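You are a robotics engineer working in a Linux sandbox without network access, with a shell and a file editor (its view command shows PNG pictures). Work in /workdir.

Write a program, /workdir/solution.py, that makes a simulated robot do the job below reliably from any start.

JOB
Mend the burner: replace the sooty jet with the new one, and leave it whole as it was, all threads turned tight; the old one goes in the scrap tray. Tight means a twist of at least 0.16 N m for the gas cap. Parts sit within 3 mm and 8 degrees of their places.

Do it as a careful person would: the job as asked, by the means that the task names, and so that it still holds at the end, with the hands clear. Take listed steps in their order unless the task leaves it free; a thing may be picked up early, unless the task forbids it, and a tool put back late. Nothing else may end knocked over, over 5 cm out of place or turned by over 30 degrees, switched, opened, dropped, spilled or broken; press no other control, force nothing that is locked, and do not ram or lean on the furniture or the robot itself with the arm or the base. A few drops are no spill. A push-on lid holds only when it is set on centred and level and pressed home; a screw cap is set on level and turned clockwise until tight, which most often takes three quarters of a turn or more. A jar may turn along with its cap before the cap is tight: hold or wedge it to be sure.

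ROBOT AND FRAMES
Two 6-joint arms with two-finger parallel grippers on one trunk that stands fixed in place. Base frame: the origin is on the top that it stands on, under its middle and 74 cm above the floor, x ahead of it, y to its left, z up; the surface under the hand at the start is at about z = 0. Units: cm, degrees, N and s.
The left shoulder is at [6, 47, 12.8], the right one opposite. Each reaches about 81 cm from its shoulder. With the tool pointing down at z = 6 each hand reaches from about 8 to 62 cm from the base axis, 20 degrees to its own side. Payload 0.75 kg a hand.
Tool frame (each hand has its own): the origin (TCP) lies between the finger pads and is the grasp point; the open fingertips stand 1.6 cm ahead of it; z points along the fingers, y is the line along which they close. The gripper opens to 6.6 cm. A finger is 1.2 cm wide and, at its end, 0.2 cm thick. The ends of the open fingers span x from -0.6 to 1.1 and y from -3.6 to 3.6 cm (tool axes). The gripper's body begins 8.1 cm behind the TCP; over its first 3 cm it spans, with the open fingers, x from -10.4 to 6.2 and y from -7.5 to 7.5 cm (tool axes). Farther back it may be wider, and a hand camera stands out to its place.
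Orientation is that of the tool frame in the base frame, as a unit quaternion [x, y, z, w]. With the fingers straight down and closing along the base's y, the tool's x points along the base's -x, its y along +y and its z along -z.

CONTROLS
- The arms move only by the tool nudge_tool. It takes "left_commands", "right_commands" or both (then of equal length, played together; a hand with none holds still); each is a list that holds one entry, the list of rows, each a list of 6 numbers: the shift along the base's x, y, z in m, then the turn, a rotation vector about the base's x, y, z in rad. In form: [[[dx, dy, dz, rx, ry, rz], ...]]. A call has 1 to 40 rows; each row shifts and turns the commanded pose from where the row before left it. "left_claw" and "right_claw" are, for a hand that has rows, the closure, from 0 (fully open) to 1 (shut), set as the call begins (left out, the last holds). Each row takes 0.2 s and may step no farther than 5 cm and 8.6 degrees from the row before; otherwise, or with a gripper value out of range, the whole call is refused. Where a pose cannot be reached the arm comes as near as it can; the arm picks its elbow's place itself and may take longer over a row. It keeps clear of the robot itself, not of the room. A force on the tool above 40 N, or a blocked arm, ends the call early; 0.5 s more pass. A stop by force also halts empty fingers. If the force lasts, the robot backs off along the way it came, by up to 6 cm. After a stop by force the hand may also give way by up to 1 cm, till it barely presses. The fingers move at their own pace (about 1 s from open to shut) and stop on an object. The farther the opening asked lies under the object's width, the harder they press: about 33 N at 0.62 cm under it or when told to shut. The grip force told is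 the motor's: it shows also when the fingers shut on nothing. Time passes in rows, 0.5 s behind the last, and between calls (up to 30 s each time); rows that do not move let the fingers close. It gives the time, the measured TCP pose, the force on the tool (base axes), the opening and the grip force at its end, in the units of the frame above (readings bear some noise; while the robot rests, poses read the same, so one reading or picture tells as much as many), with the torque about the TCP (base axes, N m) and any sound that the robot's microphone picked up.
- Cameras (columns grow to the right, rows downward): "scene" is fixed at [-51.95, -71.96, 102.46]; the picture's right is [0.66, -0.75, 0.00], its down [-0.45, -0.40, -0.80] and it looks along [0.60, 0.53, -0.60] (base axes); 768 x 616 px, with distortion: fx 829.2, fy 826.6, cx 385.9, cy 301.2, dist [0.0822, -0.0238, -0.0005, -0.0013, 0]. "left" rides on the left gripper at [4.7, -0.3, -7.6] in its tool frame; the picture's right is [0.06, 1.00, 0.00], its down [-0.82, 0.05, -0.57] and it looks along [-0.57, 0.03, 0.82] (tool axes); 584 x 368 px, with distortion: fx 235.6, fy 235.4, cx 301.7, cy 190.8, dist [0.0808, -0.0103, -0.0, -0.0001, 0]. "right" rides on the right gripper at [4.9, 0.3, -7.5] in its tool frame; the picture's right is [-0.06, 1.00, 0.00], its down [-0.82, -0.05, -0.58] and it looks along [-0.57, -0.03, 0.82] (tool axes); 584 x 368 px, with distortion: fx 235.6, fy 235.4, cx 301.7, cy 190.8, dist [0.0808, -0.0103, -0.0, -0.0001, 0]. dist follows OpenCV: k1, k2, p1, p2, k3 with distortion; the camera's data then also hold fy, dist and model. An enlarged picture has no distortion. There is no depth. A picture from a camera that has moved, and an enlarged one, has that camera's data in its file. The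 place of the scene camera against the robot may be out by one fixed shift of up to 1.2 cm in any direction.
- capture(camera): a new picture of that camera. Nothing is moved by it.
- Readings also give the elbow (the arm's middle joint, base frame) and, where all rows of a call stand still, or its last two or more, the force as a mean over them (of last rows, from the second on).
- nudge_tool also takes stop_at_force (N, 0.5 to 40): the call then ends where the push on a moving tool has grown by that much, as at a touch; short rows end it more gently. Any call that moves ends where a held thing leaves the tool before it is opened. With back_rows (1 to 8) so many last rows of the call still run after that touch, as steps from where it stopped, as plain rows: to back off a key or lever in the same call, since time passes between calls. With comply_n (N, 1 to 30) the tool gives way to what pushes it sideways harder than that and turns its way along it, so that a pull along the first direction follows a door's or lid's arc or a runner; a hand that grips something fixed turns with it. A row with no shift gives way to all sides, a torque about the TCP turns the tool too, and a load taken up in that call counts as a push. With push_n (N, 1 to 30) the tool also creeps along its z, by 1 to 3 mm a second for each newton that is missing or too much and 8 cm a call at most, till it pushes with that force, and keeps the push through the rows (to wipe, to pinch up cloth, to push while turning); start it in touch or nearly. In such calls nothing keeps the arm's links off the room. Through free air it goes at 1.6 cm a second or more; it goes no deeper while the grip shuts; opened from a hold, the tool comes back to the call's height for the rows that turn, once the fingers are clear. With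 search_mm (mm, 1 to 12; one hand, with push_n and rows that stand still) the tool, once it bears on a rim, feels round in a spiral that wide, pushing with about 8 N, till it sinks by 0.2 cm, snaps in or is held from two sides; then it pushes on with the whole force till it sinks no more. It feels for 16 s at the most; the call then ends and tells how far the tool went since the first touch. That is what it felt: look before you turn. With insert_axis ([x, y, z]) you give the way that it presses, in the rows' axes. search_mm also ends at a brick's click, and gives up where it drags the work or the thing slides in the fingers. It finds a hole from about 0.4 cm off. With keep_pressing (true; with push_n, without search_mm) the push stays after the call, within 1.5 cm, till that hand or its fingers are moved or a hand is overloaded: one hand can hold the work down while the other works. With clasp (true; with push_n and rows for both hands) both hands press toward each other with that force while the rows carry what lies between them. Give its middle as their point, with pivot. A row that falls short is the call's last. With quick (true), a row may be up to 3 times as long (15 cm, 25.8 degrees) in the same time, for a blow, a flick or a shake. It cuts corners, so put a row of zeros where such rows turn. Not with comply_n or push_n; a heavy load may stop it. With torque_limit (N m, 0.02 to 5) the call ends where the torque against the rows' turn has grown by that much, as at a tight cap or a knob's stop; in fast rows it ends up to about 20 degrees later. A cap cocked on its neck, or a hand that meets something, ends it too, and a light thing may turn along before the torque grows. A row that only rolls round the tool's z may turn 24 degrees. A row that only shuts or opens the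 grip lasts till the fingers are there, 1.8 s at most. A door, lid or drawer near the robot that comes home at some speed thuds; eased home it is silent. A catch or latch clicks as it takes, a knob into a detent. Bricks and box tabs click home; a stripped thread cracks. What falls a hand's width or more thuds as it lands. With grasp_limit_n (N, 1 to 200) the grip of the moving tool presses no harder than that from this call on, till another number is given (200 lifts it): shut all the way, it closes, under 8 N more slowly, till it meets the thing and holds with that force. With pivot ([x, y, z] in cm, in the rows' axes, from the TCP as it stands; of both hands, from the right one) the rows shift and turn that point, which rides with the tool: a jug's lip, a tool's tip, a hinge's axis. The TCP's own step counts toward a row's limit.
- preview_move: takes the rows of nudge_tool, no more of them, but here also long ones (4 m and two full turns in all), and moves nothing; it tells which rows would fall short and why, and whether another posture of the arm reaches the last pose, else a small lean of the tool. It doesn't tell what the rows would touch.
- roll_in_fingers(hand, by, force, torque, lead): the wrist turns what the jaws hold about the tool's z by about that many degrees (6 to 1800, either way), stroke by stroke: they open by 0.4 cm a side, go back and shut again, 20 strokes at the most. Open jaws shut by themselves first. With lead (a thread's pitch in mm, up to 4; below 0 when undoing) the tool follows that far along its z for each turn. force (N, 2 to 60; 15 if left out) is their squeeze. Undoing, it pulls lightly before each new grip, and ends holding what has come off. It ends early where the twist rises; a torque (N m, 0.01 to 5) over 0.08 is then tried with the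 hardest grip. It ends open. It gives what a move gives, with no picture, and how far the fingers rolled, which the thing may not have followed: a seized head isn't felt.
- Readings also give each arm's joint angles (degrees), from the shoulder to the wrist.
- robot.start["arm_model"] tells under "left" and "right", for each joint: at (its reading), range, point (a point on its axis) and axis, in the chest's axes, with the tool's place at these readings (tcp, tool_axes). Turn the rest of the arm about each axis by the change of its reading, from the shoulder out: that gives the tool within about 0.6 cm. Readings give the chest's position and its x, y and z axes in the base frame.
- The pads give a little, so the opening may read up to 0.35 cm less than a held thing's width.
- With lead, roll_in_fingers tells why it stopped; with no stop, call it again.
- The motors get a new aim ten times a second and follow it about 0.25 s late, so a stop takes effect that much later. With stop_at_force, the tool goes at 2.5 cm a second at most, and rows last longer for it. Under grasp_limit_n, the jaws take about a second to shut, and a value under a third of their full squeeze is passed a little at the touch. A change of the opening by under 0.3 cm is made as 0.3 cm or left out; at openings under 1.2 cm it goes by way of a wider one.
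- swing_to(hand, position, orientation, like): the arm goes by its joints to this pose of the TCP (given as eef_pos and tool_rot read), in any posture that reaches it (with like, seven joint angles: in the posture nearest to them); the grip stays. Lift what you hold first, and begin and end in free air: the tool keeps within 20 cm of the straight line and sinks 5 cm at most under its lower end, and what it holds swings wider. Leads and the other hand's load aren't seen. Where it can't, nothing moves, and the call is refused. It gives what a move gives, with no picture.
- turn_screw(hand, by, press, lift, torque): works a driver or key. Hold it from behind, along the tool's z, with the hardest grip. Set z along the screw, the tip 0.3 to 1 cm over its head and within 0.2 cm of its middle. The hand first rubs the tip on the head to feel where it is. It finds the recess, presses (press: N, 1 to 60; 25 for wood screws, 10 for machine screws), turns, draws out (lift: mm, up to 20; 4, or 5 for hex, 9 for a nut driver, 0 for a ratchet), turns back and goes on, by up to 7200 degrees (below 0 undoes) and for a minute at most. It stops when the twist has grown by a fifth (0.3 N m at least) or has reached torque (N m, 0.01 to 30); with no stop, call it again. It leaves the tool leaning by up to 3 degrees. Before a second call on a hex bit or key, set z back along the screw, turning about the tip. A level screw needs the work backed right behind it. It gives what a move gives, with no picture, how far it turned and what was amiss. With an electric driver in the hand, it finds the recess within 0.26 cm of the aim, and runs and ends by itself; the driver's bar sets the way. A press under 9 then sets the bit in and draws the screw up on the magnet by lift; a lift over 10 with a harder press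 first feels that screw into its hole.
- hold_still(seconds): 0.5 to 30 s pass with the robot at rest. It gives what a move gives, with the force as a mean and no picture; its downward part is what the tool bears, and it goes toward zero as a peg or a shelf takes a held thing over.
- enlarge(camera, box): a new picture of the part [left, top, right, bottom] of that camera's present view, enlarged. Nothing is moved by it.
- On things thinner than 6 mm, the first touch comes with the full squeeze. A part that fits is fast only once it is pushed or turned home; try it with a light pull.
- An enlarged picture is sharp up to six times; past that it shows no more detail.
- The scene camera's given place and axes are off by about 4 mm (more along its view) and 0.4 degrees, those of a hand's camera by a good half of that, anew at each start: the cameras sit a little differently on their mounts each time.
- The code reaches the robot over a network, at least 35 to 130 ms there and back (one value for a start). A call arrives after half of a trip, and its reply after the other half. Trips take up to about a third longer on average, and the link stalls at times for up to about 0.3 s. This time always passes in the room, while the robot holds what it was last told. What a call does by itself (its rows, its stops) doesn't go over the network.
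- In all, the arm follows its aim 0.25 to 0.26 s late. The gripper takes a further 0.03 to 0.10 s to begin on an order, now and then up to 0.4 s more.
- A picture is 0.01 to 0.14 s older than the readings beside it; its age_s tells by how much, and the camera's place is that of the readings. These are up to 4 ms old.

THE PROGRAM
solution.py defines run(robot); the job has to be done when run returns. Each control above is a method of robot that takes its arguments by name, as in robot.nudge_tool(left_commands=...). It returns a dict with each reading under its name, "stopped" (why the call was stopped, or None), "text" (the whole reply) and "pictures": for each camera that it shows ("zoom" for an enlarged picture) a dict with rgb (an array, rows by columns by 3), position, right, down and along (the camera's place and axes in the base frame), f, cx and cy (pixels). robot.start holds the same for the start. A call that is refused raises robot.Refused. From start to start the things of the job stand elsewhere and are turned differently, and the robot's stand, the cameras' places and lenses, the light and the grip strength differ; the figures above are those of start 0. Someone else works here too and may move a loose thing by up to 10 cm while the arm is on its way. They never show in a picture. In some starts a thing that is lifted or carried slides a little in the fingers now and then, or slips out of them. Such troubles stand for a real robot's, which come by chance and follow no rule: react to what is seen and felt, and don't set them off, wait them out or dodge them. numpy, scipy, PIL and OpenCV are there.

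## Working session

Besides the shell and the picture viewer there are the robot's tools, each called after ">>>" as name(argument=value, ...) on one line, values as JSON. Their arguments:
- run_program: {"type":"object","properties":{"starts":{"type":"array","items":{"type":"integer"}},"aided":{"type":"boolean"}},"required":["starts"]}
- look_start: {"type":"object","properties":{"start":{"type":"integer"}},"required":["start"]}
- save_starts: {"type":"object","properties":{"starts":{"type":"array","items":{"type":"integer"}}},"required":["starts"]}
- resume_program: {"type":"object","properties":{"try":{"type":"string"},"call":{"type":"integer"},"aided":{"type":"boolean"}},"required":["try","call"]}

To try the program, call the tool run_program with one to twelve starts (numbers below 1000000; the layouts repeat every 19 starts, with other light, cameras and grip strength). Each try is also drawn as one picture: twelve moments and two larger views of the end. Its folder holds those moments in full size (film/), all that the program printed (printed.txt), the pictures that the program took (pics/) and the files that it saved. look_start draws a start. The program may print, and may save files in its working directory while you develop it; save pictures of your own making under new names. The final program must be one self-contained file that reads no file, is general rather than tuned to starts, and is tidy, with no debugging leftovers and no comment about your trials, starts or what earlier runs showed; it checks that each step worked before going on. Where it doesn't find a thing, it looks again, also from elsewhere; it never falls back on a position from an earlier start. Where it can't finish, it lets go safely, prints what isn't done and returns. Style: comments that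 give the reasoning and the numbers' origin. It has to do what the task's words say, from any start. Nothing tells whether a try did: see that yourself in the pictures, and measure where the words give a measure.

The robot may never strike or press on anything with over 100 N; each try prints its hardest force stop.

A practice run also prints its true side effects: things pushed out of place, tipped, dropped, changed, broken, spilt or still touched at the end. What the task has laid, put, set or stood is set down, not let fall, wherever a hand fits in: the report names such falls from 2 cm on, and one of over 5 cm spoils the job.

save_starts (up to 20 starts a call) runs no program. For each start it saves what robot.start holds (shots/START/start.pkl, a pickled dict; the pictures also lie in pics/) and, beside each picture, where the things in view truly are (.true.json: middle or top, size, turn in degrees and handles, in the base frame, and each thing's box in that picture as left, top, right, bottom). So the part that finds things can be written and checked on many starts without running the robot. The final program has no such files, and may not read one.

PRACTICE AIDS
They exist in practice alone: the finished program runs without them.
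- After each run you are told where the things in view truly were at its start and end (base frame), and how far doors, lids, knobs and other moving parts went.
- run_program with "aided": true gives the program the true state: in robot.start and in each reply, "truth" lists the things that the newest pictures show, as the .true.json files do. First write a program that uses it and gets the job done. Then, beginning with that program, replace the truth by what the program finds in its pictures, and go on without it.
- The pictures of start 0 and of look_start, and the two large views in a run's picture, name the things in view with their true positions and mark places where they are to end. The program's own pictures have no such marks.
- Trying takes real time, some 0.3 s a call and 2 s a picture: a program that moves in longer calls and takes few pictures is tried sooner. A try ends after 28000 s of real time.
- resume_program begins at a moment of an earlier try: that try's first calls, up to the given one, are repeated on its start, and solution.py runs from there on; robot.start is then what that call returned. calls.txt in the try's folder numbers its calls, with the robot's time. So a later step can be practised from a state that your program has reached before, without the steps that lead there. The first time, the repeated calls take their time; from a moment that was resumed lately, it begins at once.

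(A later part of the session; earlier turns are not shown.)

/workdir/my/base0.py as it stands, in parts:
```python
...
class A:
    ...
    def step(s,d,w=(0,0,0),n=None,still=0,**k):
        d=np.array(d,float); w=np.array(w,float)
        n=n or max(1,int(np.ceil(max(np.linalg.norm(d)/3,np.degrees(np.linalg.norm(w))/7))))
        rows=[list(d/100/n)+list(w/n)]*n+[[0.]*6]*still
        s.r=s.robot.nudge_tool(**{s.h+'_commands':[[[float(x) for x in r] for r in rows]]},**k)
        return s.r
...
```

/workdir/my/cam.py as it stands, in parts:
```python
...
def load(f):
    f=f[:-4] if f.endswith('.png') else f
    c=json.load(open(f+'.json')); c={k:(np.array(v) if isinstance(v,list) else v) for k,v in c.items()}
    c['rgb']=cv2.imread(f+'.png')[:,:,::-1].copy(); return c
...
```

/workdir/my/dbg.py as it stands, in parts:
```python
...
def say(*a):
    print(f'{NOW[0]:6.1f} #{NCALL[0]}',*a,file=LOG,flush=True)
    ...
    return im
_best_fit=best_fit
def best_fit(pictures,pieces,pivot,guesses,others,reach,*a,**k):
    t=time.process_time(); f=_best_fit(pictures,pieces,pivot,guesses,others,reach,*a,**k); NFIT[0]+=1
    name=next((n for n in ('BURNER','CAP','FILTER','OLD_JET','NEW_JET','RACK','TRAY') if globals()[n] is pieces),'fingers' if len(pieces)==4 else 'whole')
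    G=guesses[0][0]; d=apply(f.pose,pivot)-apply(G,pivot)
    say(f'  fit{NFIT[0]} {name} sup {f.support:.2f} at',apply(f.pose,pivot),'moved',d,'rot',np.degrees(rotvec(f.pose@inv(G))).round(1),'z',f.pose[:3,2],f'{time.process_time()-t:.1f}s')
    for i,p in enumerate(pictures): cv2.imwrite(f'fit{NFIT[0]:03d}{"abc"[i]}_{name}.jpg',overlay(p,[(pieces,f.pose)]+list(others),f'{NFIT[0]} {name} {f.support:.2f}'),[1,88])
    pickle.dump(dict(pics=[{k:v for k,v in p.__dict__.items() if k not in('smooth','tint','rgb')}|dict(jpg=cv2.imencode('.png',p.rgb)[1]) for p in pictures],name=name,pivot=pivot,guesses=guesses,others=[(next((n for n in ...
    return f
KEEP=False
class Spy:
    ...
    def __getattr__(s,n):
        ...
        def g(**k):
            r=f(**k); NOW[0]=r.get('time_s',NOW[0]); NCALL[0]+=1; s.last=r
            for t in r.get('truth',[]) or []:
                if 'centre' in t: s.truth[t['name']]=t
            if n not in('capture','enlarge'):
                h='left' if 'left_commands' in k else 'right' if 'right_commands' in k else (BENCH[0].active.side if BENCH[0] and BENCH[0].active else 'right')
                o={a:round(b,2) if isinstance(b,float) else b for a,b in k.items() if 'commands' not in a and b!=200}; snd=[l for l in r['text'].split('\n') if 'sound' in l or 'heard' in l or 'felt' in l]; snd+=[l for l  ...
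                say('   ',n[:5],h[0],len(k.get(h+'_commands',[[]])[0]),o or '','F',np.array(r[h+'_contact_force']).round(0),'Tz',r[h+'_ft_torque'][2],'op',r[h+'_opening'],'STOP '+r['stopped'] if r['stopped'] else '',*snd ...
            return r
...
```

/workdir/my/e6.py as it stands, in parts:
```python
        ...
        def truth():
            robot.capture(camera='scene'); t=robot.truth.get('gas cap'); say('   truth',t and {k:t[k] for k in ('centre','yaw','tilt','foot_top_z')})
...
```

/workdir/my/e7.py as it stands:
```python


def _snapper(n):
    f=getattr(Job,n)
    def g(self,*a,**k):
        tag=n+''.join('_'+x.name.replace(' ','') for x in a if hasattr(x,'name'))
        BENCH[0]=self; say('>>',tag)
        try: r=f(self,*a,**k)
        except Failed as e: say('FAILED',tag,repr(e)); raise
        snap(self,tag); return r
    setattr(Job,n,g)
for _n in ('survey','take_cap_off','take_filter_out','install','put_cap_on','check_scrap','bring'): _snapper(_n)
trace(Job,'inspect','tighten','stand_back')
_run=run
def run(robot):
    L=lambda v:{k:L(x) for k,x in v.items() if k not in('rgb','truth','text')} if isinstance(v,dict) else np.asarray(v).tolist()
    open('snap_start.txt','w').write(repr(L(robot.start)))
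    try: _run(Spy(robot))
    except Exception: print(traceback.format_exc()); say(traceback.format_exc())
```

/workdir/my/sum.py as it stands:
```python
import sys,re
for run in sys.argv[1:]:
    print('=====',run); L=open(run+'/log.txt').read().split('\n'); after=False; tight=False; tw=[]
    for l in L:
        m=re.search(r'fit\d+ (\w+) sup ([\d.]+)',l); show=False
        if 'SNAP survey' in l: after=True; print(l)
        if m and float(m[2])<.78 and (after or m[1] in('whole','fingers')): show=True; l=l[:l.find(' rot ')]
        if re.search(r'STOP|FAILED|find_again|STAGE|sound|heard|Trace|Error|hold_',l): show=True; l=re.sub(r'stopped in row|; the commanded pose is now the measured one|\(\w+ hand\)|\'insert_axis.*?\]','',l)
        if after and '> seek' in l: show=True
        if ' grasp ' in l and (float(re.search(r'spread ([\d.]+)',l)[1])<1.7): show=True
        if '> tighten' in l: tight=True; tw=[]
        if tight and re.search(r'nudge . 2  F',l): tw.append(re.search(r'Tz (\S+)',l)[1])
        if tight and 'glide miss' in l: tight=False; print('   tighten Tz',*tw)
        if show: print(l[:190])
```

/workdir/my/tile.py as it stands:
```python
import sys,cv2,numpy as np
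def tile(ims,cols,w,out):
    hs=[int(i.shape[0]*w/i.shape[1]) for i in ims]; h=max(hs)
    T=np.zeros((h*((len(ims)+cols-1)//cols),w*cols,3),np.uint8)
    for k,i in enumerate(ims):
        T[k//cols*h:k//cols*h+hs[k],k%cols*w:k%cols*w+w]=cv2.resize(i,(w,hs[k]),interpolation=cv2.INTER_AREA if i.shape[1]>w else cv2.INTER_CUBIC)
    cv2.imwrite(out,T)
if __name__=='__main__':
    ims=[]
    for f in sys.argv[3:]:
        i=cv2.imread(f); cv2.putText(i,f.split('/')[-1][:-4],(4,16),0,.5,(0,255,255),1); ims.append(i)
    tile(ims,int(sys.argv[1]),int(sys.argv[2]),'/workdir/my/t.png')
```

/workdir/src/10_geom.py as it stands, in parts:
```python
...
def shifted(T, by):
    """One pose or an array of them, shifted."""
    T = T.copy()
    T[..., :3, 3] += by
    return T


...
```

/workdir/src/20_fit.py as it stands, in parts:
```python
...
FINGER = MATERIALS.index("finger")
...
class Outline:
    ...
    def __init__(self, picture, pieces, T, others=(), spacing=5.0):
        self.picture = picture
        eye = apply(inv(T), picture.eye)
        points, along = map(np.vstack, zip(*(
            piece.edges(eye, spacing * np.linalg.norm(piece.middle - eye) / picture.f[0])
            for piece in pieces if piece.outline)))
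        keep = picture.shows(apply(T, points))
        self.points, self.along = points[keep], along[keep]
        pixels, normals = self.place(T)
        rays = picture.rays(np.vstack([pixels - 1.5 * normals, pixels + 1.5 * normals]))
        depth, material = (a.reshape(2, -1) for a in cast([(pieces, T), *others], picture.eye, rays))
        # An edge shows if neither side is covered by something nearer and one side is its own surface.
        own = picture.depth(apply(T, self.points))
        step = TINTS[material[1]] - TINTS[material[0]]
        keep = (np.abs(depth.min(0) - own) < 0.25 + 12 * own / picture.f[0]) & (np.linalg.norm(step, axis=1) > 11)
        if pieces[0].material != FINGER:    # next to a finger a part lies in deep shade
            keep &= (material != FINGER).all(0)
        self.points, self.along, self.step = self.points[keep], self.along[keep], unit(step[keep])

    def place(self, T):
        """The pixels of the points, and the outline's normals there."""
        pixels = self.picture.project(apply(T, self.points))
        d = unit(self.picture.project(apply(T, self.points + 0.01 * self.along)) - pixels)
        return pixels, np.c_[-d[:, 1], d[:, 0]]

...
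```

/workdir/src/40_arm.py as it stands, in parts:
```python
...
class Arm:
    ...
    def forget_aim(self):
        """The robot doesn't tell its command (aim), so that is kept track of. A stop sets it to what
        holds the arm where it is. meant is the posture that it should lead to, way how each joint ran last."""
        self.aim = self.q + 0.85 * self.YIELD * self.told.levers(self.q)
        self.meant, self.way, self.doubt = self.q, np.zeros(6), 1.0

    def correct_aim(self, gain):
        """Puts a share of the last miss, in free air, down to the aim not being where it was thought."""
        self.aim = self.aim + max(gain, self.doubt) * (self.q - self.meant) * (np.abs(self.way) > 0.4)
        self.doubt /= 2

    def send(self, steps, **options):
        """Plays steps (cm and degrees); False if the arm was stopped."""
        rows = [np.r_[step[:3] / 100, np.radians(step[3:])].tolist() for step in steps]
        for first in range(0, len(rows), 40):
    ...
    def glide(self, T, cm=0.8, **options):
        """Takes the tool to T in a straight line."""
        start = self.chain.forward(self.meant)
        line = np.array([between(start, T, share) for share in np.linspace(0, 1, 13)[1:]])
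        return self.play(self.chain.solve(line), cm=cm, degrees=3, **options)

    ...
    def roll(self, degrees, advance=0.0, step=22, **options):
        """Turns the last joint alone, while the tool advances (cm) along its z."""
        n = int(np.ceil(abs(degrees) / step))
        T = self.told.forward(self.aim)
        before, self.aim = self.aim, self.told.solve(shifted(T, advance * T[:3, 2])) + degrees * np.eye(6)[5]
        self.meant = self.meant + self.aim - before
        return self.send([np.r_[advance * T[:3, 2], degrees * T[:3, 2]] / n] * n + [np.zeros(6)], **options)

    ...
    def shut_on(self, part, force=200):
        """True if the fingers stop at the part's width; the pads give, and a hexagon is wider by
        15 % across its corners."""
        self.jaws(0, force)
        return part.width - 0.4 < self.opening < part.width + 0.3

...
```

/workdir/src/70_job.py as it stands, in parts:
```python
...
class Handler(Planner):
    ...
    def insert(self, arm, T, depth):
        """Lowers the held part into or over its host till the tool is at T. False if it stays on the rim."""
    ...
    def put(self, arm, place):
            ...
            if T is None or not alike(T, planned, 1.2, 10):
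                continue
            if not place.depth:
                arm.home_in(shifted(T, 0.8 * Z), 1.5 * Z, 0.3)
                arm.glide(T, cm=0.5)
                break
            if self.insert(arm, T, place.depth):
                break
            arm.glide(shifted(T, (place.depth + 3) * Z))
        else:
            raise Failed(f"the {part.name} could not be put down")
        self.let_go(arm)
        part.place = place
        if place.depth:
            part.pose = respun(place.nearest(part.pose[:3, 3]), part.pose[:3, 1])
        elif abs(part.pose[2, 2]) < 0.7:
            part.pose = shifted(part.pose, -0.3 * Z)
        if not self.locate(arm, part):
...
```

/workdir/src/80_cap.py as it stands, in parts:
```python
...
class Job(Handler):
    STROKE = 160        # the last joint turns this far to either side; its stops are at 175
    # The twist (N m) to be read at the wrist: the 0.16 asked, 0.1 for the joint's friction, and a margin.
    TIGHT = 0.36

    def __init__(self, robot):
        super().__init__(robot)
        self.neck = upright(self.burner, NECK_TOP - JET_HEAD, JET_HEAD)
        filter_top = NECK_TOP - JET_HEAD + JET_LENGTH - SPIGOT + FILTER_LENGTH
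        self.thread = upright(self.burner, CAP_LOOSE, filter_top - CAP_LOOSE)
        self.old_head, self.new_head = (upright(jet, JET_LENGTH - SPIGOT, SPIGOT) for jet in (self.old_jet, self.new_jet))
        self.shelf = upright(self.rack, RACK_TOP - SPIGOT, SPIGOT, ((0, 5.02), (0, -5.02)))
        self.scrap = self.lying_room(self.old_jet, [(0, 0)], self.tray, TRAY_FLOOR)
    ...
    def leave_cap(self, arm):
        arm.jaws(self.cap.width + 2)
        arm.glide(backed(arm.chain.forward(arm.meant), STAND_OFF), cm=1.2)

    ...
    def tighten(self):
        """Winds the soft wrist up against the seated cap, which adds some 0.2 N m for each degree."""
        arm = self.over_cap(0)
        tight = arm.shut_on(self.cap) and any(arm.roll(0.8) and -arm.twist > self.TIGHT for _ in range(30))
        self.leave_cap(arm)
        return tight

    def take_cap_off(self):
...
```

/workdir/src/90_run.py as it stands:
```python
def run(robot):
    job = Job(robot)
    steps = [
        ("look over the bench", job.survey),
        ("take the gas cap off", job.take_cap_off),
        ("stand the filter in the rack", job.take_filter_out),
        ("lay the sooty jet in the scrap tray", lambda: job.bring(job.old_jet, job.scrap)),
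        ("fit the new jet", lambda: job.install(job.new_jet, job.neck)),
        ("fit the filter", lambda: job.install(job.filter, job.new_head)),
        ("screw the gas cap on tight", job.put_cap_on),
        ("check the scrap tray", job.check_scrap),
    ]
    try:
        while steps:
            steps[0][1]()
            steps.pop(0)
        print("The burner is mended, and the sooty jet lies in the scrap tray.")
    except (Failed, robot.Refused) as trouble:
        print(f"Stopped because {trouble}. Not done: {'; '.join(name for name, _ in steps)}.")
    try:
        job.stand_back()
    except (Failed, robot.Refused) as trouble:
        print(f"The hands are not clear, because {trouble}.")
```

```bash
cd /workdir; export OMP_NUM_THREADS=1; cat > my/sub.py <<'E'
def sub(f,*pairs):
    s=open(f).read()
    for a,b in pairs:
        assert s.count(a)==1,(f,a,s.count(a)); s=s.replace(a,b)
    open(f,'w').write(s)
E
python3 - <<'E'
import sys; sys.path.insert(0,'my')
from sub import sub
sub('src/40_arm.py',
("self.q, np.zeros(6), 1.0","self.q, np.zeros(6), np.ones(6)"),
('''        """Puts a share of the last miss, in free air, down to the aim not being where it was thought."""
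        self.aim = self.aim + max(gain, self.doubt) * (self.q - self.meant) * (np.abs(self.way) > 0.4)
        self.doubt /= 2
''','''        """Puts a share of the last miss, in free air, down to the aim not being where it was thought.
        A joint that has hardly run may only be sticking."""
        miss = self.q - self.meant
        telling = (np.abs(self.way) > 0.4) | (np.abs(miss) > self.RUN_UP)
        self.aim = self.aim + np.maximum(gain, self.doubt) * miss * telling
        self.doubt[telling] /= 2
'''))
sub('src/20_fit.py',
('''        if pieces[0].material != FINGER:    # next to a finger a part lies in deep shade
            keep &= (material != FINGER).all(0)
''','''        if pieces[0].material == FINGER:    # a finger is darker than what is behind it, whatever the colour
            step[:, 1:] = 0
        else:                               # next to a finger a part lies in deep shade
            keep &= (material != FINGER).all(0)
'''))
sub('src/70_job.py',
("            arm.glide(shifted(T, (place.depth + 3) * Z))\n        else:","            arm.glide(shifted(T, (place.depth + 4) * Z))\n            arm.correct_aim(0.7)\n        else:"))
sub('src/80_cap.py',
('''        tight = arm.shut_on(self.cap) and any(arm.roll(0.8) and -arm.twist > self.TIGHT for _ in range(30))
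        self.leave_cap(arm)
        return tight
''','''        twist = 0.0
        if arm.shut_on(self.cap):
            for _ in range(35):
                arm.roll(0.8)
                twist = max(twist, -arm.twist)
                if twist > self.AMPLY_TIGHT:
                    break
        self.leave_cap(arm)
        return twist > self.TIGHT
'''),
('''    # The twist (N m) to be read at the wrist: the 0.16 asked, 0.1 for the joint's friction, and a margin.
    TIGHT = 0.36
''','''    # Twists (N m) as read at the wrist: the 0.16 asked with up to 0.15 of the joint's friction on
    # top, and the one aimed for, which is still well short of where the fingers slip.
    TIGHT, AMPLY_TIGHT = 0.31, 0.44
'''))
sub('my/dbg.py',("KEEP=False","KEEP=True"),
("                if 'centre' in t: s.truth[t['name']]=t\n","""                if 'centre' in t:
                    o=s.truth.get(t['name']); s.truth[t['name']]=t
                    if not o or any(o[k]!=t[k] for k in('centre','yaw','tilt')): say('    truth',t['name'],t['centre'],t['yaw'],t['tilt'])
"""),
("others=[(next((n for n in ('BURNER','CAP','FILTER','OLD_JET','NEW_JET','RACK','TRAY','LEAFLET') if globals()[n] is q),None) or float(q[0].corners[0,1]*2+.02),T) for q,T in others]","others=[(nameof(q) or float(q[0].corners[0,1]*2+.02),T) for q,T in others],held=bool(BENCH[0] and any(a.load and nameof(a.load.pieces)==name for a in BENCH[0].arms))"),
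("    name=next((n for n in ('BURNER','CAP','FILTER','OLD_JET','NEW_JET','RACK','TRAY') if globals()[n] is pieces),'fingers' if len(pieces)==4 else 'whole')","    name=nameof(pieces) or ('fingers' if len(pieces)==4 else 'whole')"),
("_best_fit=best_fit\n","""def nameof(q): return next((n for n in ('BURNER','CAP','FILTER','OLD_JET','NEW_JET','RACK','TRAY','LEAFLET') if len(globals()[n])==len(q) and all(a.middle is b.middle for a,b in zip(q,globals()[n]))),None)
_best_fit=best_fit
"""))
sub('my/sum.py',("        if show: print","""        if 'truth gas cap' in l: caps.append(l.split(']')[1].split()[0]+'@'+l.split(']')[0].split()[-1])
        if 'SNAP install_gascap' in l: caps[:]=caps[-1:]
        if 'SNAP put_cap_on' in l: print('   cap yaw',*caps)
        if show: print"""),("tw=[]\n    for","tw=[]; caps=[]\n    for"))
E
df -h /workdir | tail -1; my/build.sh my/dbg.py src/90_run.py my/e7.py
```

```text
/dev/vda        252G  2.1G   80G   3% /
1720 solution.py
```

>>> run_program(starts=[5,6,7,8,9,11,12,13], aided=true)

```text
start 5: the program ran to its end; ended at 212 s after 109 calls; force stops 0; side effects: gas filter is still touched; picture: runs/019_start5/film.png
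truly, at the start (base frame, cm): new jet middle [20.7, -24.9, 0.6], turned 25.0 degrees; gas cap middle [22.0, -13.0, 15.8], turned -90.0 degrees; scrap tray top [22.0, 23.0, 0.4], turned -90.0 degrees; scrap tray middle [22.0, 23.0, 1.4], turned -90.0 degrees
truly, at the end (base frame, cm): new jet middle [20.7, -24.9, 0.6], turned 25.0 degrees; gas filter middle [22.0, -50.9, 8.2], turned -162.0 degrees; gas cap middle [40.4, -12.4, 3.1], turned 67.0 degrees; sooty jet middle [22.0, -12.9, 12.8], turned -89.0 degrees; scrap tray top [22.0, 23.0, 0.4], turned -90.0 degrees; scrap tray middle [22.0, 23.0, 1.4], turned -90.0 degrees; ball valve middle [63.0, -65.5, 2.2], turned -81.0 degrees; ball valve lever middle [63.3, -67.0, 4.8], turned to 0.0 degrees (shut 90.0, open 0.0)
truly, parts that move: ball valve lever turns from 90 (shut) to 0 (open) degrees: 0 at the start, 0 to 0 on the way, 0 at the end
Traceback (most recent call last):
  File "solution.py", line 1719, in run
    try: _run(Spy(robot))
         ~~~~^^^^^^^^^^^^
  File "solution.py", line 1693, in run
    steps[0][1]()
    ~~~~~~~~~~~^^
  File "solution.py", line 1709, in g
    try: r=f(self,*a,**k)
           ~^^^^^^^^^^^^^
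  File "solution.py", line 1544, in take_filter_out
    self.bring(self.filter, self.shelf)
    ~~~~~~~~~~^^^^^^^^^^^^^^^^^^^^^^^^^
  File "solution.py", line 1709, in g
    try: r=f(self,*a,**k)
           ~^^^^^^^^^^^^^
  File "solution.py", line 1449, in bring
    if held and self.put(*held) and held[1] is goal:
                ~~~~~~~~^^^^^^^
  File "solution.py", line 1637, in g
    return f(self,*a,**k)
  File "solution.py", line 1417, in put
    self.travel(arm, arm.chain.solve(shifted(T, (place.depth + 2.5) * Z)))
    ~~~~~~~~~~~^^^^^^^^^^^^^^^^^^^^^^^^^^^^^^^^^^^^^^^^^^^^^^^^^^^^^^^^^^^
  File "solution.py", line 982, in travel
    arm.travel(q, self.obstacles(arm.load))
    ~~~~~~~~~~^^^^^^^^^^^^^^^^^^^^^^^^^^^^^
  File "solution.py", line 1656, in travel
    _travel(self,q,scene); say('  travel miss',difference(self.tool,self.chain.forward(q)))
    ~~~~~~~^^^^^^^^^^^^^^
  File "solution.py", line 778, in travel
    if self.play(way):
       ~~~~~~~~~^^^^^
  File "solution.py", line 762, in play
    return self.send(steps, **options)
           ~~~~~~~~~^^^^^^^^^^^^^^^^^^
  File "solution.py", line 737, in send
    reply = self.robot.nudge_tool(**{f"{self.side}_commands": [rows[first:first + 40]]}, **options)
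  File "solution.py", line 1624, in g
    if not o or any(o[k]!=t[k] for k in('centre','yaw','tilt')): say('    truth',t['name'],t['centre'],t['yaw'],t['tilt'])
                                                                                                       ~^^^^^^^
KeyError: 'yaw'

start 6: the program ran to its end; ended at 48 s after 30 calls; force stops 0; side effects: none; picture: runs/019_start6/film.png
truly, at the start (base frame, cm): new jet middle [10.7, -13.2, 0.6], turned -139.0 degrees; gas cap middle [27.0, 2.0, 15.8], turned -90.0 degrees; scrap tray top [27.0, 38.0, 0.4], turned -90.0 degrees; scrap tray middle [27.0, 38.0, 1.4], turned -90.0 degrees; leaflet middle [58.7, -0.1, 13.3], turned -70.0 degrees
truly, at the end (base frame, cm): new jet middle [10.7, -13.2, 0.6], turned -139.0 degrees; gas cap middle [27.0, 2.0, 15.8], turned -90.0 degrees; scrap tray top [27.0, 38.0, 0.4], turned -90.0 degrees; scrap tray middle [27.0, 38.0, 1.4], turned -90.0 degrees
Stopped because the right camera does not make out its fingers. Not done: look over the bench; take the gas cap off; stand the filter in the rack; lay the sooty jet in the scrap tray; fit the new jet; fit the filter; screw the gas cap on tight; check the scrap tray.

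start 7: the program ran to its end; ended at 7 s after 2 calls; force stops 0; side effects: none; picture: runs/019_start7/film.png
truly, at the start (base frame, cm): new jet middle [23.8, -16.6, 0.6], turned -12.0 degrees; gas cap middle [22.0, -3.0, 15.8], turned -90.0 degrees; scrap tray top [22.0, 33.0, 0.4], turned -90.0 degrees; leaflet middle [50.3, -7.2, 13.3], turned -80.0 degrees; scrap tray middle [22.0, 33.0, 1.4], turned -90.0 degrees
truly, at the end (base frame, cm): new jet middle [23.8, -16.6, 0.6], turned -12.0 degrees; gas cap middle [22.0, -3.0, 15.8], turned -90.0 degrees; scrap tray top [22.0, 33.0, 0.4], turned -90.0 degrees; scrap tray middle [22.0, 33.0, 1.4], turned -90.0 degrees; ball valve lever middle [63.3, -57.0, 4.8], turned to 0.0 degrees (shut 90.0, open 0.0)
truly, parts that move: ball valve lever turns from 90 (shut) to 0 (open) degrees: 0 at the start, 0 to 0 on the way, 0 at the end
Traceback (most recent call last):
  File "solution.py", line 1719, in run
    try: _run(Spy(robot))
         ~~~~^^^^^^^^^^^^
  File "solution.py", line 1693, in run
    steps[0][1]()
    ~~~~~~~~~~~^^
  File "solution.py", line 1709, in g
    try: r=f(self,*a,**k)
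           ~^^^^^^^^^^^^^
  File "solution.py", line 1125, in survey
    self.park(arm)
    ~~~~~~~~~^^^^^
  File "solution.py", line 1637, in g
    return f(self,*a,**k)
  File "solution.py", line 974, in park
    arm.travel(arm.chain.solve(pose((30, arm.chain.shoulder[1], 32), DOWN)), self.obstacles(arm.load))
    ~~~~~~~~~~^^^^^^^^^^^^^^^^^^^^^^^^^^^^^^^^^^^^^^^^^^^^^^^^^^^^^^^^^^^^^^^^^^^^^^^^^^^^^^^^^^^^^^^^
  File "solution.py", line 1656, in travel
    _travel(self,q,scene); say('  travel miss',difference(self.tool,self.chain.forward(q)))
    ~~~~~~~^^^^^^^^^^^^^^
  File "solution.py", line 778, in travel
    if self.play(way):
       ~~~~~~~~~^^^^^
  File "solution.py", line 762, in play
    return self.send(steps, **options)
           ~~~~~~~~~^^^^^^^^^^^^^^^^^^
  File "solution.py", line 737, in send
    reply = self.robot.nudge_tool(**{f"{self.side}_commands": [rows[first:first + 40]]}, **options)
  File "solution.py", line 1624, in g
    if not o or any(o[k]!=t[k] for k in('centre','yaw','tilt')): say('    truth',t['name'],t['centre'],t['yaw'],t['tilt'])
                                                                                                       ~^^^^^^^
KeyError: 'yaw'

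start 8: the program ran to its end; ended at 205 s after 106 calls; force stops 0; side effects: gas filter is still touched; picture: runs/019_start8/film.png
truly, at the start (base frame, cm): new jet middle [13.1, -28.0, 0.6], turned -112.0 degrees; gas cap middle [27.0, 2.0, 15.8], turned -90.0 degrees; scrap tray top [27.0, 38.0, 0.4], turned -90.0 degrees; scrap tray middle [27.0, 38.0, 1.4], turned -90.0 degrees
truly, at the end (base frame, cm): new jet middle [13.1, -28.0, 0.6], turned -112.0 degrees; gas filter middle [27.2, -35.9, 7.8], turned 0.0 degrees; gas cap middle [9.4, 18.1, 3.1], turned -45.0 degrees; sooty jet middle [27.0, 2.0, 12.8], turned -90.0 degrees; scrap tray top [27.0, 38.0, 0.4], turned -90.0 degrees; scrap tray middle [27.0, 38.0, 1.4], turned -90.0 degrees; ball valve middle [68.0, -50.5, 2.2], turned -81.0 degrees; ball valve lever middle [68.2, -52.0, 4.8], turned to 0.0 degrees (shut 90.0, open 0.0)
truly, parts that move: ball valve lever turns from 90 (shut) to 0 (open) degrees: 0 at the start, 0 to 0 on the way, 0 at the end
Traceback (most recent call last):
  File "solution.py", line 1719, in run
    try: _run(Spy(robot))
         ~~~~^^^^^^^^^^^^
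  File "solution.py", line 1693, in run
    steps[0][1]()
    ~~~~~~~~~~~^^
  File "solution.py", line 1709, in g
    try: r=f(self,*a,**k)
           ~^^^^^^^^^^^^^
  File "solution.py", line 1544, in take_filter_out
    self.bring(self.filter, self.shelf)
    ~~~~~~~~~~^^^^^^^^^^^^^^^^^^^^^^^^^
  File "solution.py", line 1709, in g
    try: r=f(self,*a,**k)
           ~^^^^^^^^^^^^^
  File "solution.py", line 1449, in bring
    if held and self.put(*held) and held[1] is goal:
                ~~~~~~~~^^^^^^^
  File "solution.py", line 1637, in g
    return f(self,*a,**k)
  File "solution.py", line 1417, in put
    self.travel(arm, arm.chain.solve(shifted(T, (place.depth + 2.5) * Z)))
    ~~~~~~~~~~~^^^^^^^^^^^^^^^^^^^^^^^^^^^^^^^^^^^^^^^^^^^^^^^^^^^^^^^^^^^
  File "solution.py", line 982, in travel
    arm.travel(q, self.obstacles(arm.load))
    ~~~~~~~~~~^^^^^^^^^^^^^^^^^^^^^^^^^^^^^
  File "solution.py", line 1656, in travel
    _travel(self,q,scene); say('  travel miss',difference(self.tool,self.chain.forward(q)))
    ~~~~~~~^^^^^^^^^^^^^^
  File "solution.py", line 778, in travel
    if self.play(way):
       ~~~~~~~~~^^^^^
  File "solution.py", line 762, in play
    return self.send(steps, **options)
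           ~~~~~~~~~^^^^^^^^^^^^^^^^^^
  File "solution.py", line 737, in send
    reply = self.robot.nudge_tool(**{f"{self.side}_commands": [rows[first:first + 40]]}, **options)
  File "solution.py", line 1624, in g
    if not o or any(o[k]!=t[k] for k in('centre','yaw','tilt')): say('    truth',t['name'],t['centre'],t['yaw'],t['tilt'])
                                                                                                       ~^^^^^^^
KeyError: 'yaw'

start 9: the program ran to its end; ended at 466 s after 257 calls; force stops 0; side effects: none; picture: runs/019_start9/film.png
truly, at the start (base frame, cm): new jet middle [34.0, -14.3, 0.6], turned -148.0 degrees; gas cap middle [27.0, -3.0, 15.8], turned -90.0 degrees; scrap tray top [27.0, 33.0, 0.4], turned -90.0 degrees; scrap tray middle [27.0, 33.0, 1.4], turned -90.0 degrees; leaflet middle [52.9, -1.4, 13.3], turned -100.0 degrees
truly, at the end (base frame, cm): gas cap middle [27.0, -3.0, 15.8], turned 5.0 degrees; sooty jet middle [27.0, 32.5, 1.0], turned -174.0 degrees; scrap tray top [27.0, 33.0, 0.4], turned -90.0 degrees; scrap tray middle [27.0, 33.0, 1.4], turned -90.0 degrees
The burner is mended, and the sooty jet lies in the scrap tray.

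start 11: the program ran to its end; ended at 207 s after 108 calls; force stops 0; side effects: gas filter is still touched; picture: runs/019_start11/film.png
truly, at the start (base frame, cm): new jet middle [16.9, 0.9, 0.6], turned 80.0 degrees; gas cap middle [27.0, 2.0, 15.8], turned -90.0 degrees; scrap tray top [27.0, 38.0, 0.4], turned -90.0 degrees; scrap tray middle [27.0, 38.0, 1.4], turned -90.0 degrees
truly, at the end (base frame, cm): new jet middle [16.9, 0.9, 0.6], turned 80.0 degrees; gas filter middle [26.8, -36.1, 8.0], turned 0.0 degrees; gas cap middle [10.1, 17.8, 3.1], turned 168.0 degrees; sooty jet middle [27.0, 2.0, 12.8], turned -90.0 degrees; scrap tray top [27.0, 38.0, 0.4], turned -90.0 degrees; scrap tray middle [27.0, 38.0, 1.4], turned -90.0 degrees
truly, parts that move: ball valve lever turns from 90 (shut) to 0 (open) degrees: 0 at the start, 0 to 0 on the way, 0 at the end
Traceback (most recent call last):
  File "solution.py", line 1719, in run
    try: _run(Spy(robot))
         ~~~~^^^^^^^^^^^^
  File "solution.py", line 1693, in run
    steps[0][1]()
    ~~~~~~~~~~~^^
  File "solution.py", line 1709, in g
    try: r=f(self,*a,**k)
           ~^^^^^^^^^^^^^
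  File "solution.py", line 1544, in take_filter_out
    self.bring(self.filter, self.shelf)
    ~~~~~~~~~~^^^^^^^^^^^^^^^^^^^^^^^^^
  File "solution.py", line 1709, in g
    try: r=f(self,*a,**k)
           ~^^^^^^^^^^^^^
  File "solution.py", line 1449, in bring
    if held and self.put(*held) and held[1] is goal:
                ~~~~~~~~^^^^^^^
  File "solution.py", line 1637, in g
    return f(self,*a,**k)
  File "solution.py", line 1417, in put
    self.travel(arm, arm.chain.solve(shifted(T, (place.depth + 2.5) * Z)))
    ~~~~~~~~~~~^^^^^^^^^^^^^^^^^^^^^^^^^^^^^^^^^^^^^^^^^^^^^^^^^^^^^^^^^^^
  File "solution.py", line 982, in travel
    arm.travel(q, self.obstacles(arm.load))
    ~~~~~~~~~~^^^^^^^^^^^^^^^^^^^^^^^^^^^^^
  File "solution.py", line 1656, in travel
    _travel(self,q,scene); say('  travel miss',difference(self.tool,self.chain.forward(q)))
    ~~~~~~~^^^^^^^^^^^^^^
  File "solution.py", line 778, in travel
    if self.play(way):
       ~~~~~~~~~^^^^^
  File "solution.py", line 762, in play
    return self.send(steps, **options)
           ~~~~~~~~~^^^^^^^^^^^^^^^^^^
  File "solution.py", line 737, in send
    reply = self.robot.nudge_tool(**{f"{self.side}_commands": [rows[first:first + 40]]}, **options)
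  File "solution.py", line 1624, in g
    if not o or any(o[k]!=t[k] for k in('centre','yaw','tilt')): say('    truth',t['name'],t['centre'],t['yaw'],t['tilt'])
                                                                                                       ~^^^^^^^
KeyError: 'yaw'

start 12: the program ran to its end; ended at 579 s after 307 calls; force stops 0; side effects: none; picture: runs/019_start12/film.png
truly, at the start (base frame, cm): new jet middle [9.3, -15.1, 0.6], turned 160.0 degrees; gas cap middle [22.0, -13.0, 15.8], turned -90.0 degrees; scrap tray top [22.0, 23.0, 0.4], turned -90.0 degrees; leaflet middle [52.6, -16.8, 13.3], turned -91.0 degrees; scrap tray middle [22.0, 23.0, 1.4], turned -90.0 degrees
truly, at the end (base frame, cm): gas cap middle [22.0, -13.0, 15.8], turned -130.0 degrees; sooty jet middle [22.3, 23.1, 1.0], turned 171.0 degrees; scrap tray top [22.0, 23.0, 0.4], turned -90.0 degrees; scrap tray middle [22.0, 23.0, 1.4], turned -90.0 degrees; leaflet middle [52.6, -16.8, 13.3], turned -91.0 degrees
The burner is mended, and the sooty jet lies in the scrap tray.

start 13: the program ran to its end; ended at 4 s after 1 calls; force stops 0; side effects: none; picture: runs/019_start13/film.png
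truly, at the start (base frame, cm): new jet middle [15.6, -13.1, 0.6], turned 36.0 degrees; gas cap middle [22.0, -3.0, 15.8], turned -90.0 degrees; scrap tray top [22.0, 33.0, 0.4], turned -90.0 degrees; leaflet middle [49.3, -6.4, 13.3], turned -107.0 degrees; scrap tray middle [22.0, 33.0, 1.4], turned -90.0 degrees; ball valve lever middle [63.2, -57.0, 4.8], turned to 0.0 degrees (shut 90.0, open 0.0)
truly, at the end (base frame, cm): new jet middle [15.6, -13.1, 0.6], turned 36.0 degrees; gas cap middle [22.0, -3.0, 15.8], turned -90.0 degrees; scrap tray top [22.0, 33.0, 0.4], turned -90.0 degrees; scrap tray middle [22.0, 33.0, 1.4], turned -90.0 degrees; ball valve lever middle [63.2, -57.0, 4.8], turned to 0.0 degrees (shut 90.0, open 0.0)
truly, parts that move: ball valve lever turns from 90 (shut) to 0 (open) degrees: 0 at the start, 0 to 0 on the way, 0 at the end
Traceback (most recent call last):
  File "solution.py", line 1719, in run
    try: _run(Spy(robot))
         ~~~~^^^^^^^^^^^^
  File "solution.py", line 1693, in run
    steps[0][1]()
    ~~~~~~~~~~~^^
  File "solution.py", line 1709, in g
    try: r=f(self,*a,**k)
           ~^^^^^^^^^^^^^
  File "solution.py", line 1125, in survey
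    self.park(arm)
    ~~~~~~~~~^^^^^
  File "solution.py", line 1637, in g
    return f(self,*a,**k)
  File "solution.py", line 974, in park
    arm.travel(arm.chain.solve(pose((30, arm.chain.shoulder[1], 32), DOWN)), self.obstacles(arm.load))
    ~~~~~~~~~~^^^^^^^^^^^^^^^^^^^^^^^^^^^^^^^^^^^^^^^^^^^^^^^^^^^^^^^^^^^^^^^^^^^^^^^^^^^^^^^^^^^^^^^^
  File "solution.py", line 1656, in travel
    _travel(self,q,scene); say('  travel miss',difference(self.tool,self.chain.forward(q)))
    ~~~~~~~^^^^^^^^^^^^^^
  File "solution.py", line 778, in travel
    if self.play(way):
       ~~~~~~~~~^^^^^
  File "solution.py", line 762, in play
    return self.send(steps, **options)
           ~~~~~~~~~^^^^^^^^^^^^^^^^^^
  File "solution.py", line 737, in send
    reply = self.robot.nudge_tool(**{f"{self.side}_commands": [rows[first:first + 40]]}, **options)
  File "solution.py", line 1624, in g
    if not o or any(o[k]!=t[k] for k in('centre','yaw','tilt')): say('    truth',t['name'],t['centre'],t['yaw'],t['tilt'])
                                                                                                       ~^^^^^^^
KeyError: 'yaw'
```

```bash
cd /workdir; sed -i "s/any(o\[k\]!=t\[k\] for k in('centre','yaw','tilt')): say('    truth',t\['name'\],t\['centre'\],t\['yaw'\],t\['tilt'\])/any(o.get(k)!=t.get(k) for k in('centre','yaw','tilt')): say('    truth',t['name'],t['centre'],t.get('yaw'),t.get('tilt'))/" my/dbg.py; sed -i "s/except Exception: print(traceback.format_exc()); say/except Exception: print(traceback.format_exc()[-500:]); say/" my/e7.py; python3 my/sum.py runs/019_start{6,9,12}; grep -h fingers runs/019_*/log.txt | cut -c1-140; python3 my/tile.py 2 700 runs/019_start6/fit*fingers.jpg
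```

```text
===== runs/019_start6
  41.7 #25   fit9 fingers sup 0.63 at [ 20.76 -26.75  28.24] moved [0.13 0.2  0.72]
  43.6 #27   fit10 fingers sup 0.64 at [ 21.01 -18.8   28.08] moved [0.13 0.21 0.72]
  45.6 #29   fit11 fingers sup 0.60 at [ 23.58 -27.31  29.86] moved [0.24 0.19 0.3 ]
  45.6 #29 FAILED survey Failed('the right camera does not make out its fingers')
===== runs/019_start9
  23.5 #15   fit5 whole sup 0.74 at [26.91 -2.48  8.65] moved [-0.03  0.11 -0.35]
  76.8 #47 SNAP survey
 413.4 #213     nudge r 40 {'torque_limit': 0.1} F [1. 2. 3.] Tz -0.19 op 3.09 STOP  33 : the torque grew by the amount asked
   tighten Tz 0.14 0.23 0.22 0.26 0.28 0.27 0.25 0.27 0.29 0.28 0.31 0.34 0.34 0.34 0.33 0.36 0.38 0.36 0.38 0.34 0.38 0.38 0.37 0.34 0.57
   cap yaw 54.0@16.4 55.0@16.4 100.0@16.3 101.0@16.3 136.0@16.1 137.0@16.1 179.0@16.0 -141.0@15.9 -140.0@15.9 23.0@15.8 22.0@15.8 21.0@15.8 20.0@15.8 19.0@15.8 18.0@15.8 17.0@15.8 16.0@15.8 15.0@15.8 14.0@15.8 13.0@15.8 12.0@15.8 11.0@15.8 10.0@15.8 9.0@15.8 8.0@15.8 7.0@15.8 6.0@15.8 5.0@15.8
 455.8 #250 > seek scrap tray
===== runs/019_start12
  94.8 #62 SNAP survey
 344.7 #179     nudge r 2 {'push_n': 6, 'search_mm': 3, } F [-0.  1.  1.] Tz -0.03 op 1.4 STOP  2 : it sank and bears again, or is held from two sides the right tool went since the first tou
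 346.1 #180     hold_ r 0 {'seconds': 0.8} F [0. 1. 1.] Tz 0.03 op 1.4 
 370.5 #197     nudge r 10  F [2. 4. 2.] Tz -0.02 op 0.0 STOP  5 : the held thing left the tool
 371.9 #198     hold_ r 0 {'seconds': 0.8} F [1. 3. 2.] Tz -0.01 op 0.0 
 371.9 #198 > find_again gas cap
 371.9 #198 > seek gas cap
 423.2 #221     nudge l 2 {'push_n': 6, 'search_mm': 3, } F [-3.  2. -0.] Tz 0.2 op 3.06 STOP  2 : it sank and bears again, or is held from two sides the left tool went since the first touch
 424.7 #222     hold_ l 0 {'seconds': 0.8} F [-3.  3. -1.] Tz 0.04 op 3.06 
 512.3 #253     nudge r 40 {'torque_limit': 0.1} F [-0.  2.  1.] Tz -0.17 op 3.07 STOP  26 : the torque grew by the amount asked
   tighten Tz 0.13 0.23 0.28 0.28 0.29 0.32 0.25 0.35 0.24 0.34 0.34 0.38 0.37 0.35 0.36 0.38 0.35 0.38 0.32 0.36 0.33 0.37 0.33 0.3 0.35 0.32 0.34 0.25 0.25 0.22 0.23 0.17 0.19 0.13 0.07
   cap yaw -131.0@16.4 -90.0@16.2 -89.0@16.2 -48.0@16.1 -8.0@16.0 -7.0@16.0 35.0@15.8 -116.0@15.8 -117.0@15.8 -118.0@15.8 -119.0@15.8 -120.0@15.8 -121.0@15.8 -122.0@15.8 -123.0@15.8 -124.0@15.8 -125.0@15.8 -126.0@15.8 -127.0@15.8 -128.0@15.8 -129.0@15.8 -130.0@15.8
 568.2 #300 > seek scrap tray
 575.1 #305   fit79 TRAY sup 0.75 at [21.94 23.55  1.6 ] moved [-0.06  2.75  0.1 ]
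  12.1 #12   fit4 fingers sup 0.90 at [23.88 22.96 28.53] moved [ 0.15  0.07 -0.29] rot [-0.1  0.  -0.1] z [-0.13  0.11 -0.99] 0.0s
  38.6 #25   fit9 fingers sup 0.97 at [ 22.64 -25.57  27.21] moved [ 0.35  0.01 -0.24] rot [-0.  -0.1  0.3] z [ 0.04  0.07 -1.  ] 0.0s
  14.7 #13   fit4 fingers sup 0.90 at [ 25.32 -35.05  28.33] moved [ 0.08  0.28 -0.23] rot [ 0.  -0.1  0.1] z [-0.36  0.1  -0.93] 0.0s
  47.3 #26   fit9 fingers sup 1.00 at [19.45 16.52 27.4 ] moved [-0.16 -0.2  -0.05] rot [-0.   0.2  0.1] z [ 0.01 -0.09 -1.  ] 0.0s
  15.0 #13   fit4 fingers sup 1.00 at [ 21.97 -36.98  29.62] moved [-0.01 -0.29  0.53] rot [ 0.  -0.   0.1] z [-0.09 -0.15 -0.98] 0.0s
  42.7 #26   fit9 fingers sup 1.00 at [19.95 17.13 27.6 ] moved [0.29 0.17 0.14] rot [-0.  -0.1 -0.1] z [ 0.01 -0.09 -1.  ] 0.0s
  13.4 #12   fit4 fingers sup 1.00 at [26.44 25.25 28.37] moved [-0.11  0.13  0.13] rot [-0.   0.1 -0.2] z [-0.09  0.15 -0.98] 0.0s
  41.7 #25   fit9 fingers sup 0.63 at [ 20.76 -26.75  28.24] moved [0.13 0.2  0.72] rot [ 0.   0.1 -0.1] z [ 0.05  0.08 -1.  ] 0.1s
  43.6 #27   fit10 fingers sup 0.64 at [ 21.01 -18.8   28.08] moved [0.13 0.21 0.72] rot [ 0.1  0.1 -0.1] z [ 0.05  0.07 -1.  ] 0.1s
  45.6 #29   fit11 fingers sup 0.60 at [ 23.58 -27.31  29.86] moved [0.24 0.19 0.3 ] rot [ 0.1  0.  -0. ] z [-0.14 -0.11 -0.98] 0.1s
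  45.6 #29 FAILED survey Failed('the right camera does not make out its fingers')
  15.7 #13   fit6 fingers sup 0.88 at [24.81 24.02 28.81] moved [-0.04 -0.03  0.01] rot [-0.  -0.  -0.1] z [-0.14  0.11 -0.98] 0.0s
  42.8 #26   fit11 fingers sup 1.00 at [ 21.89 -25.96  27.44] moved [ 0.01  0.27 -0.13] rot [-0.  -0.   0.2] z [ 0.04  0.08 -1.  ] 0.0s
  11.7 #9   fit2 fingers sup 0.99 at [25.86 18.4  30.42] moved [0.05 0.02 0.28] rot [-0.  -0.  -0.1] z [-0.02  0.17 -0.98] 0.0s
  40.9 #22   fit7 fingers sup 0.98 at [ 21.28 -30.53  27.28] moved [-0.03  0.06 -0.24] rot [0.1 0.1 0.1] z [ 0.04  0.08 -1.  ] 0.0s
```

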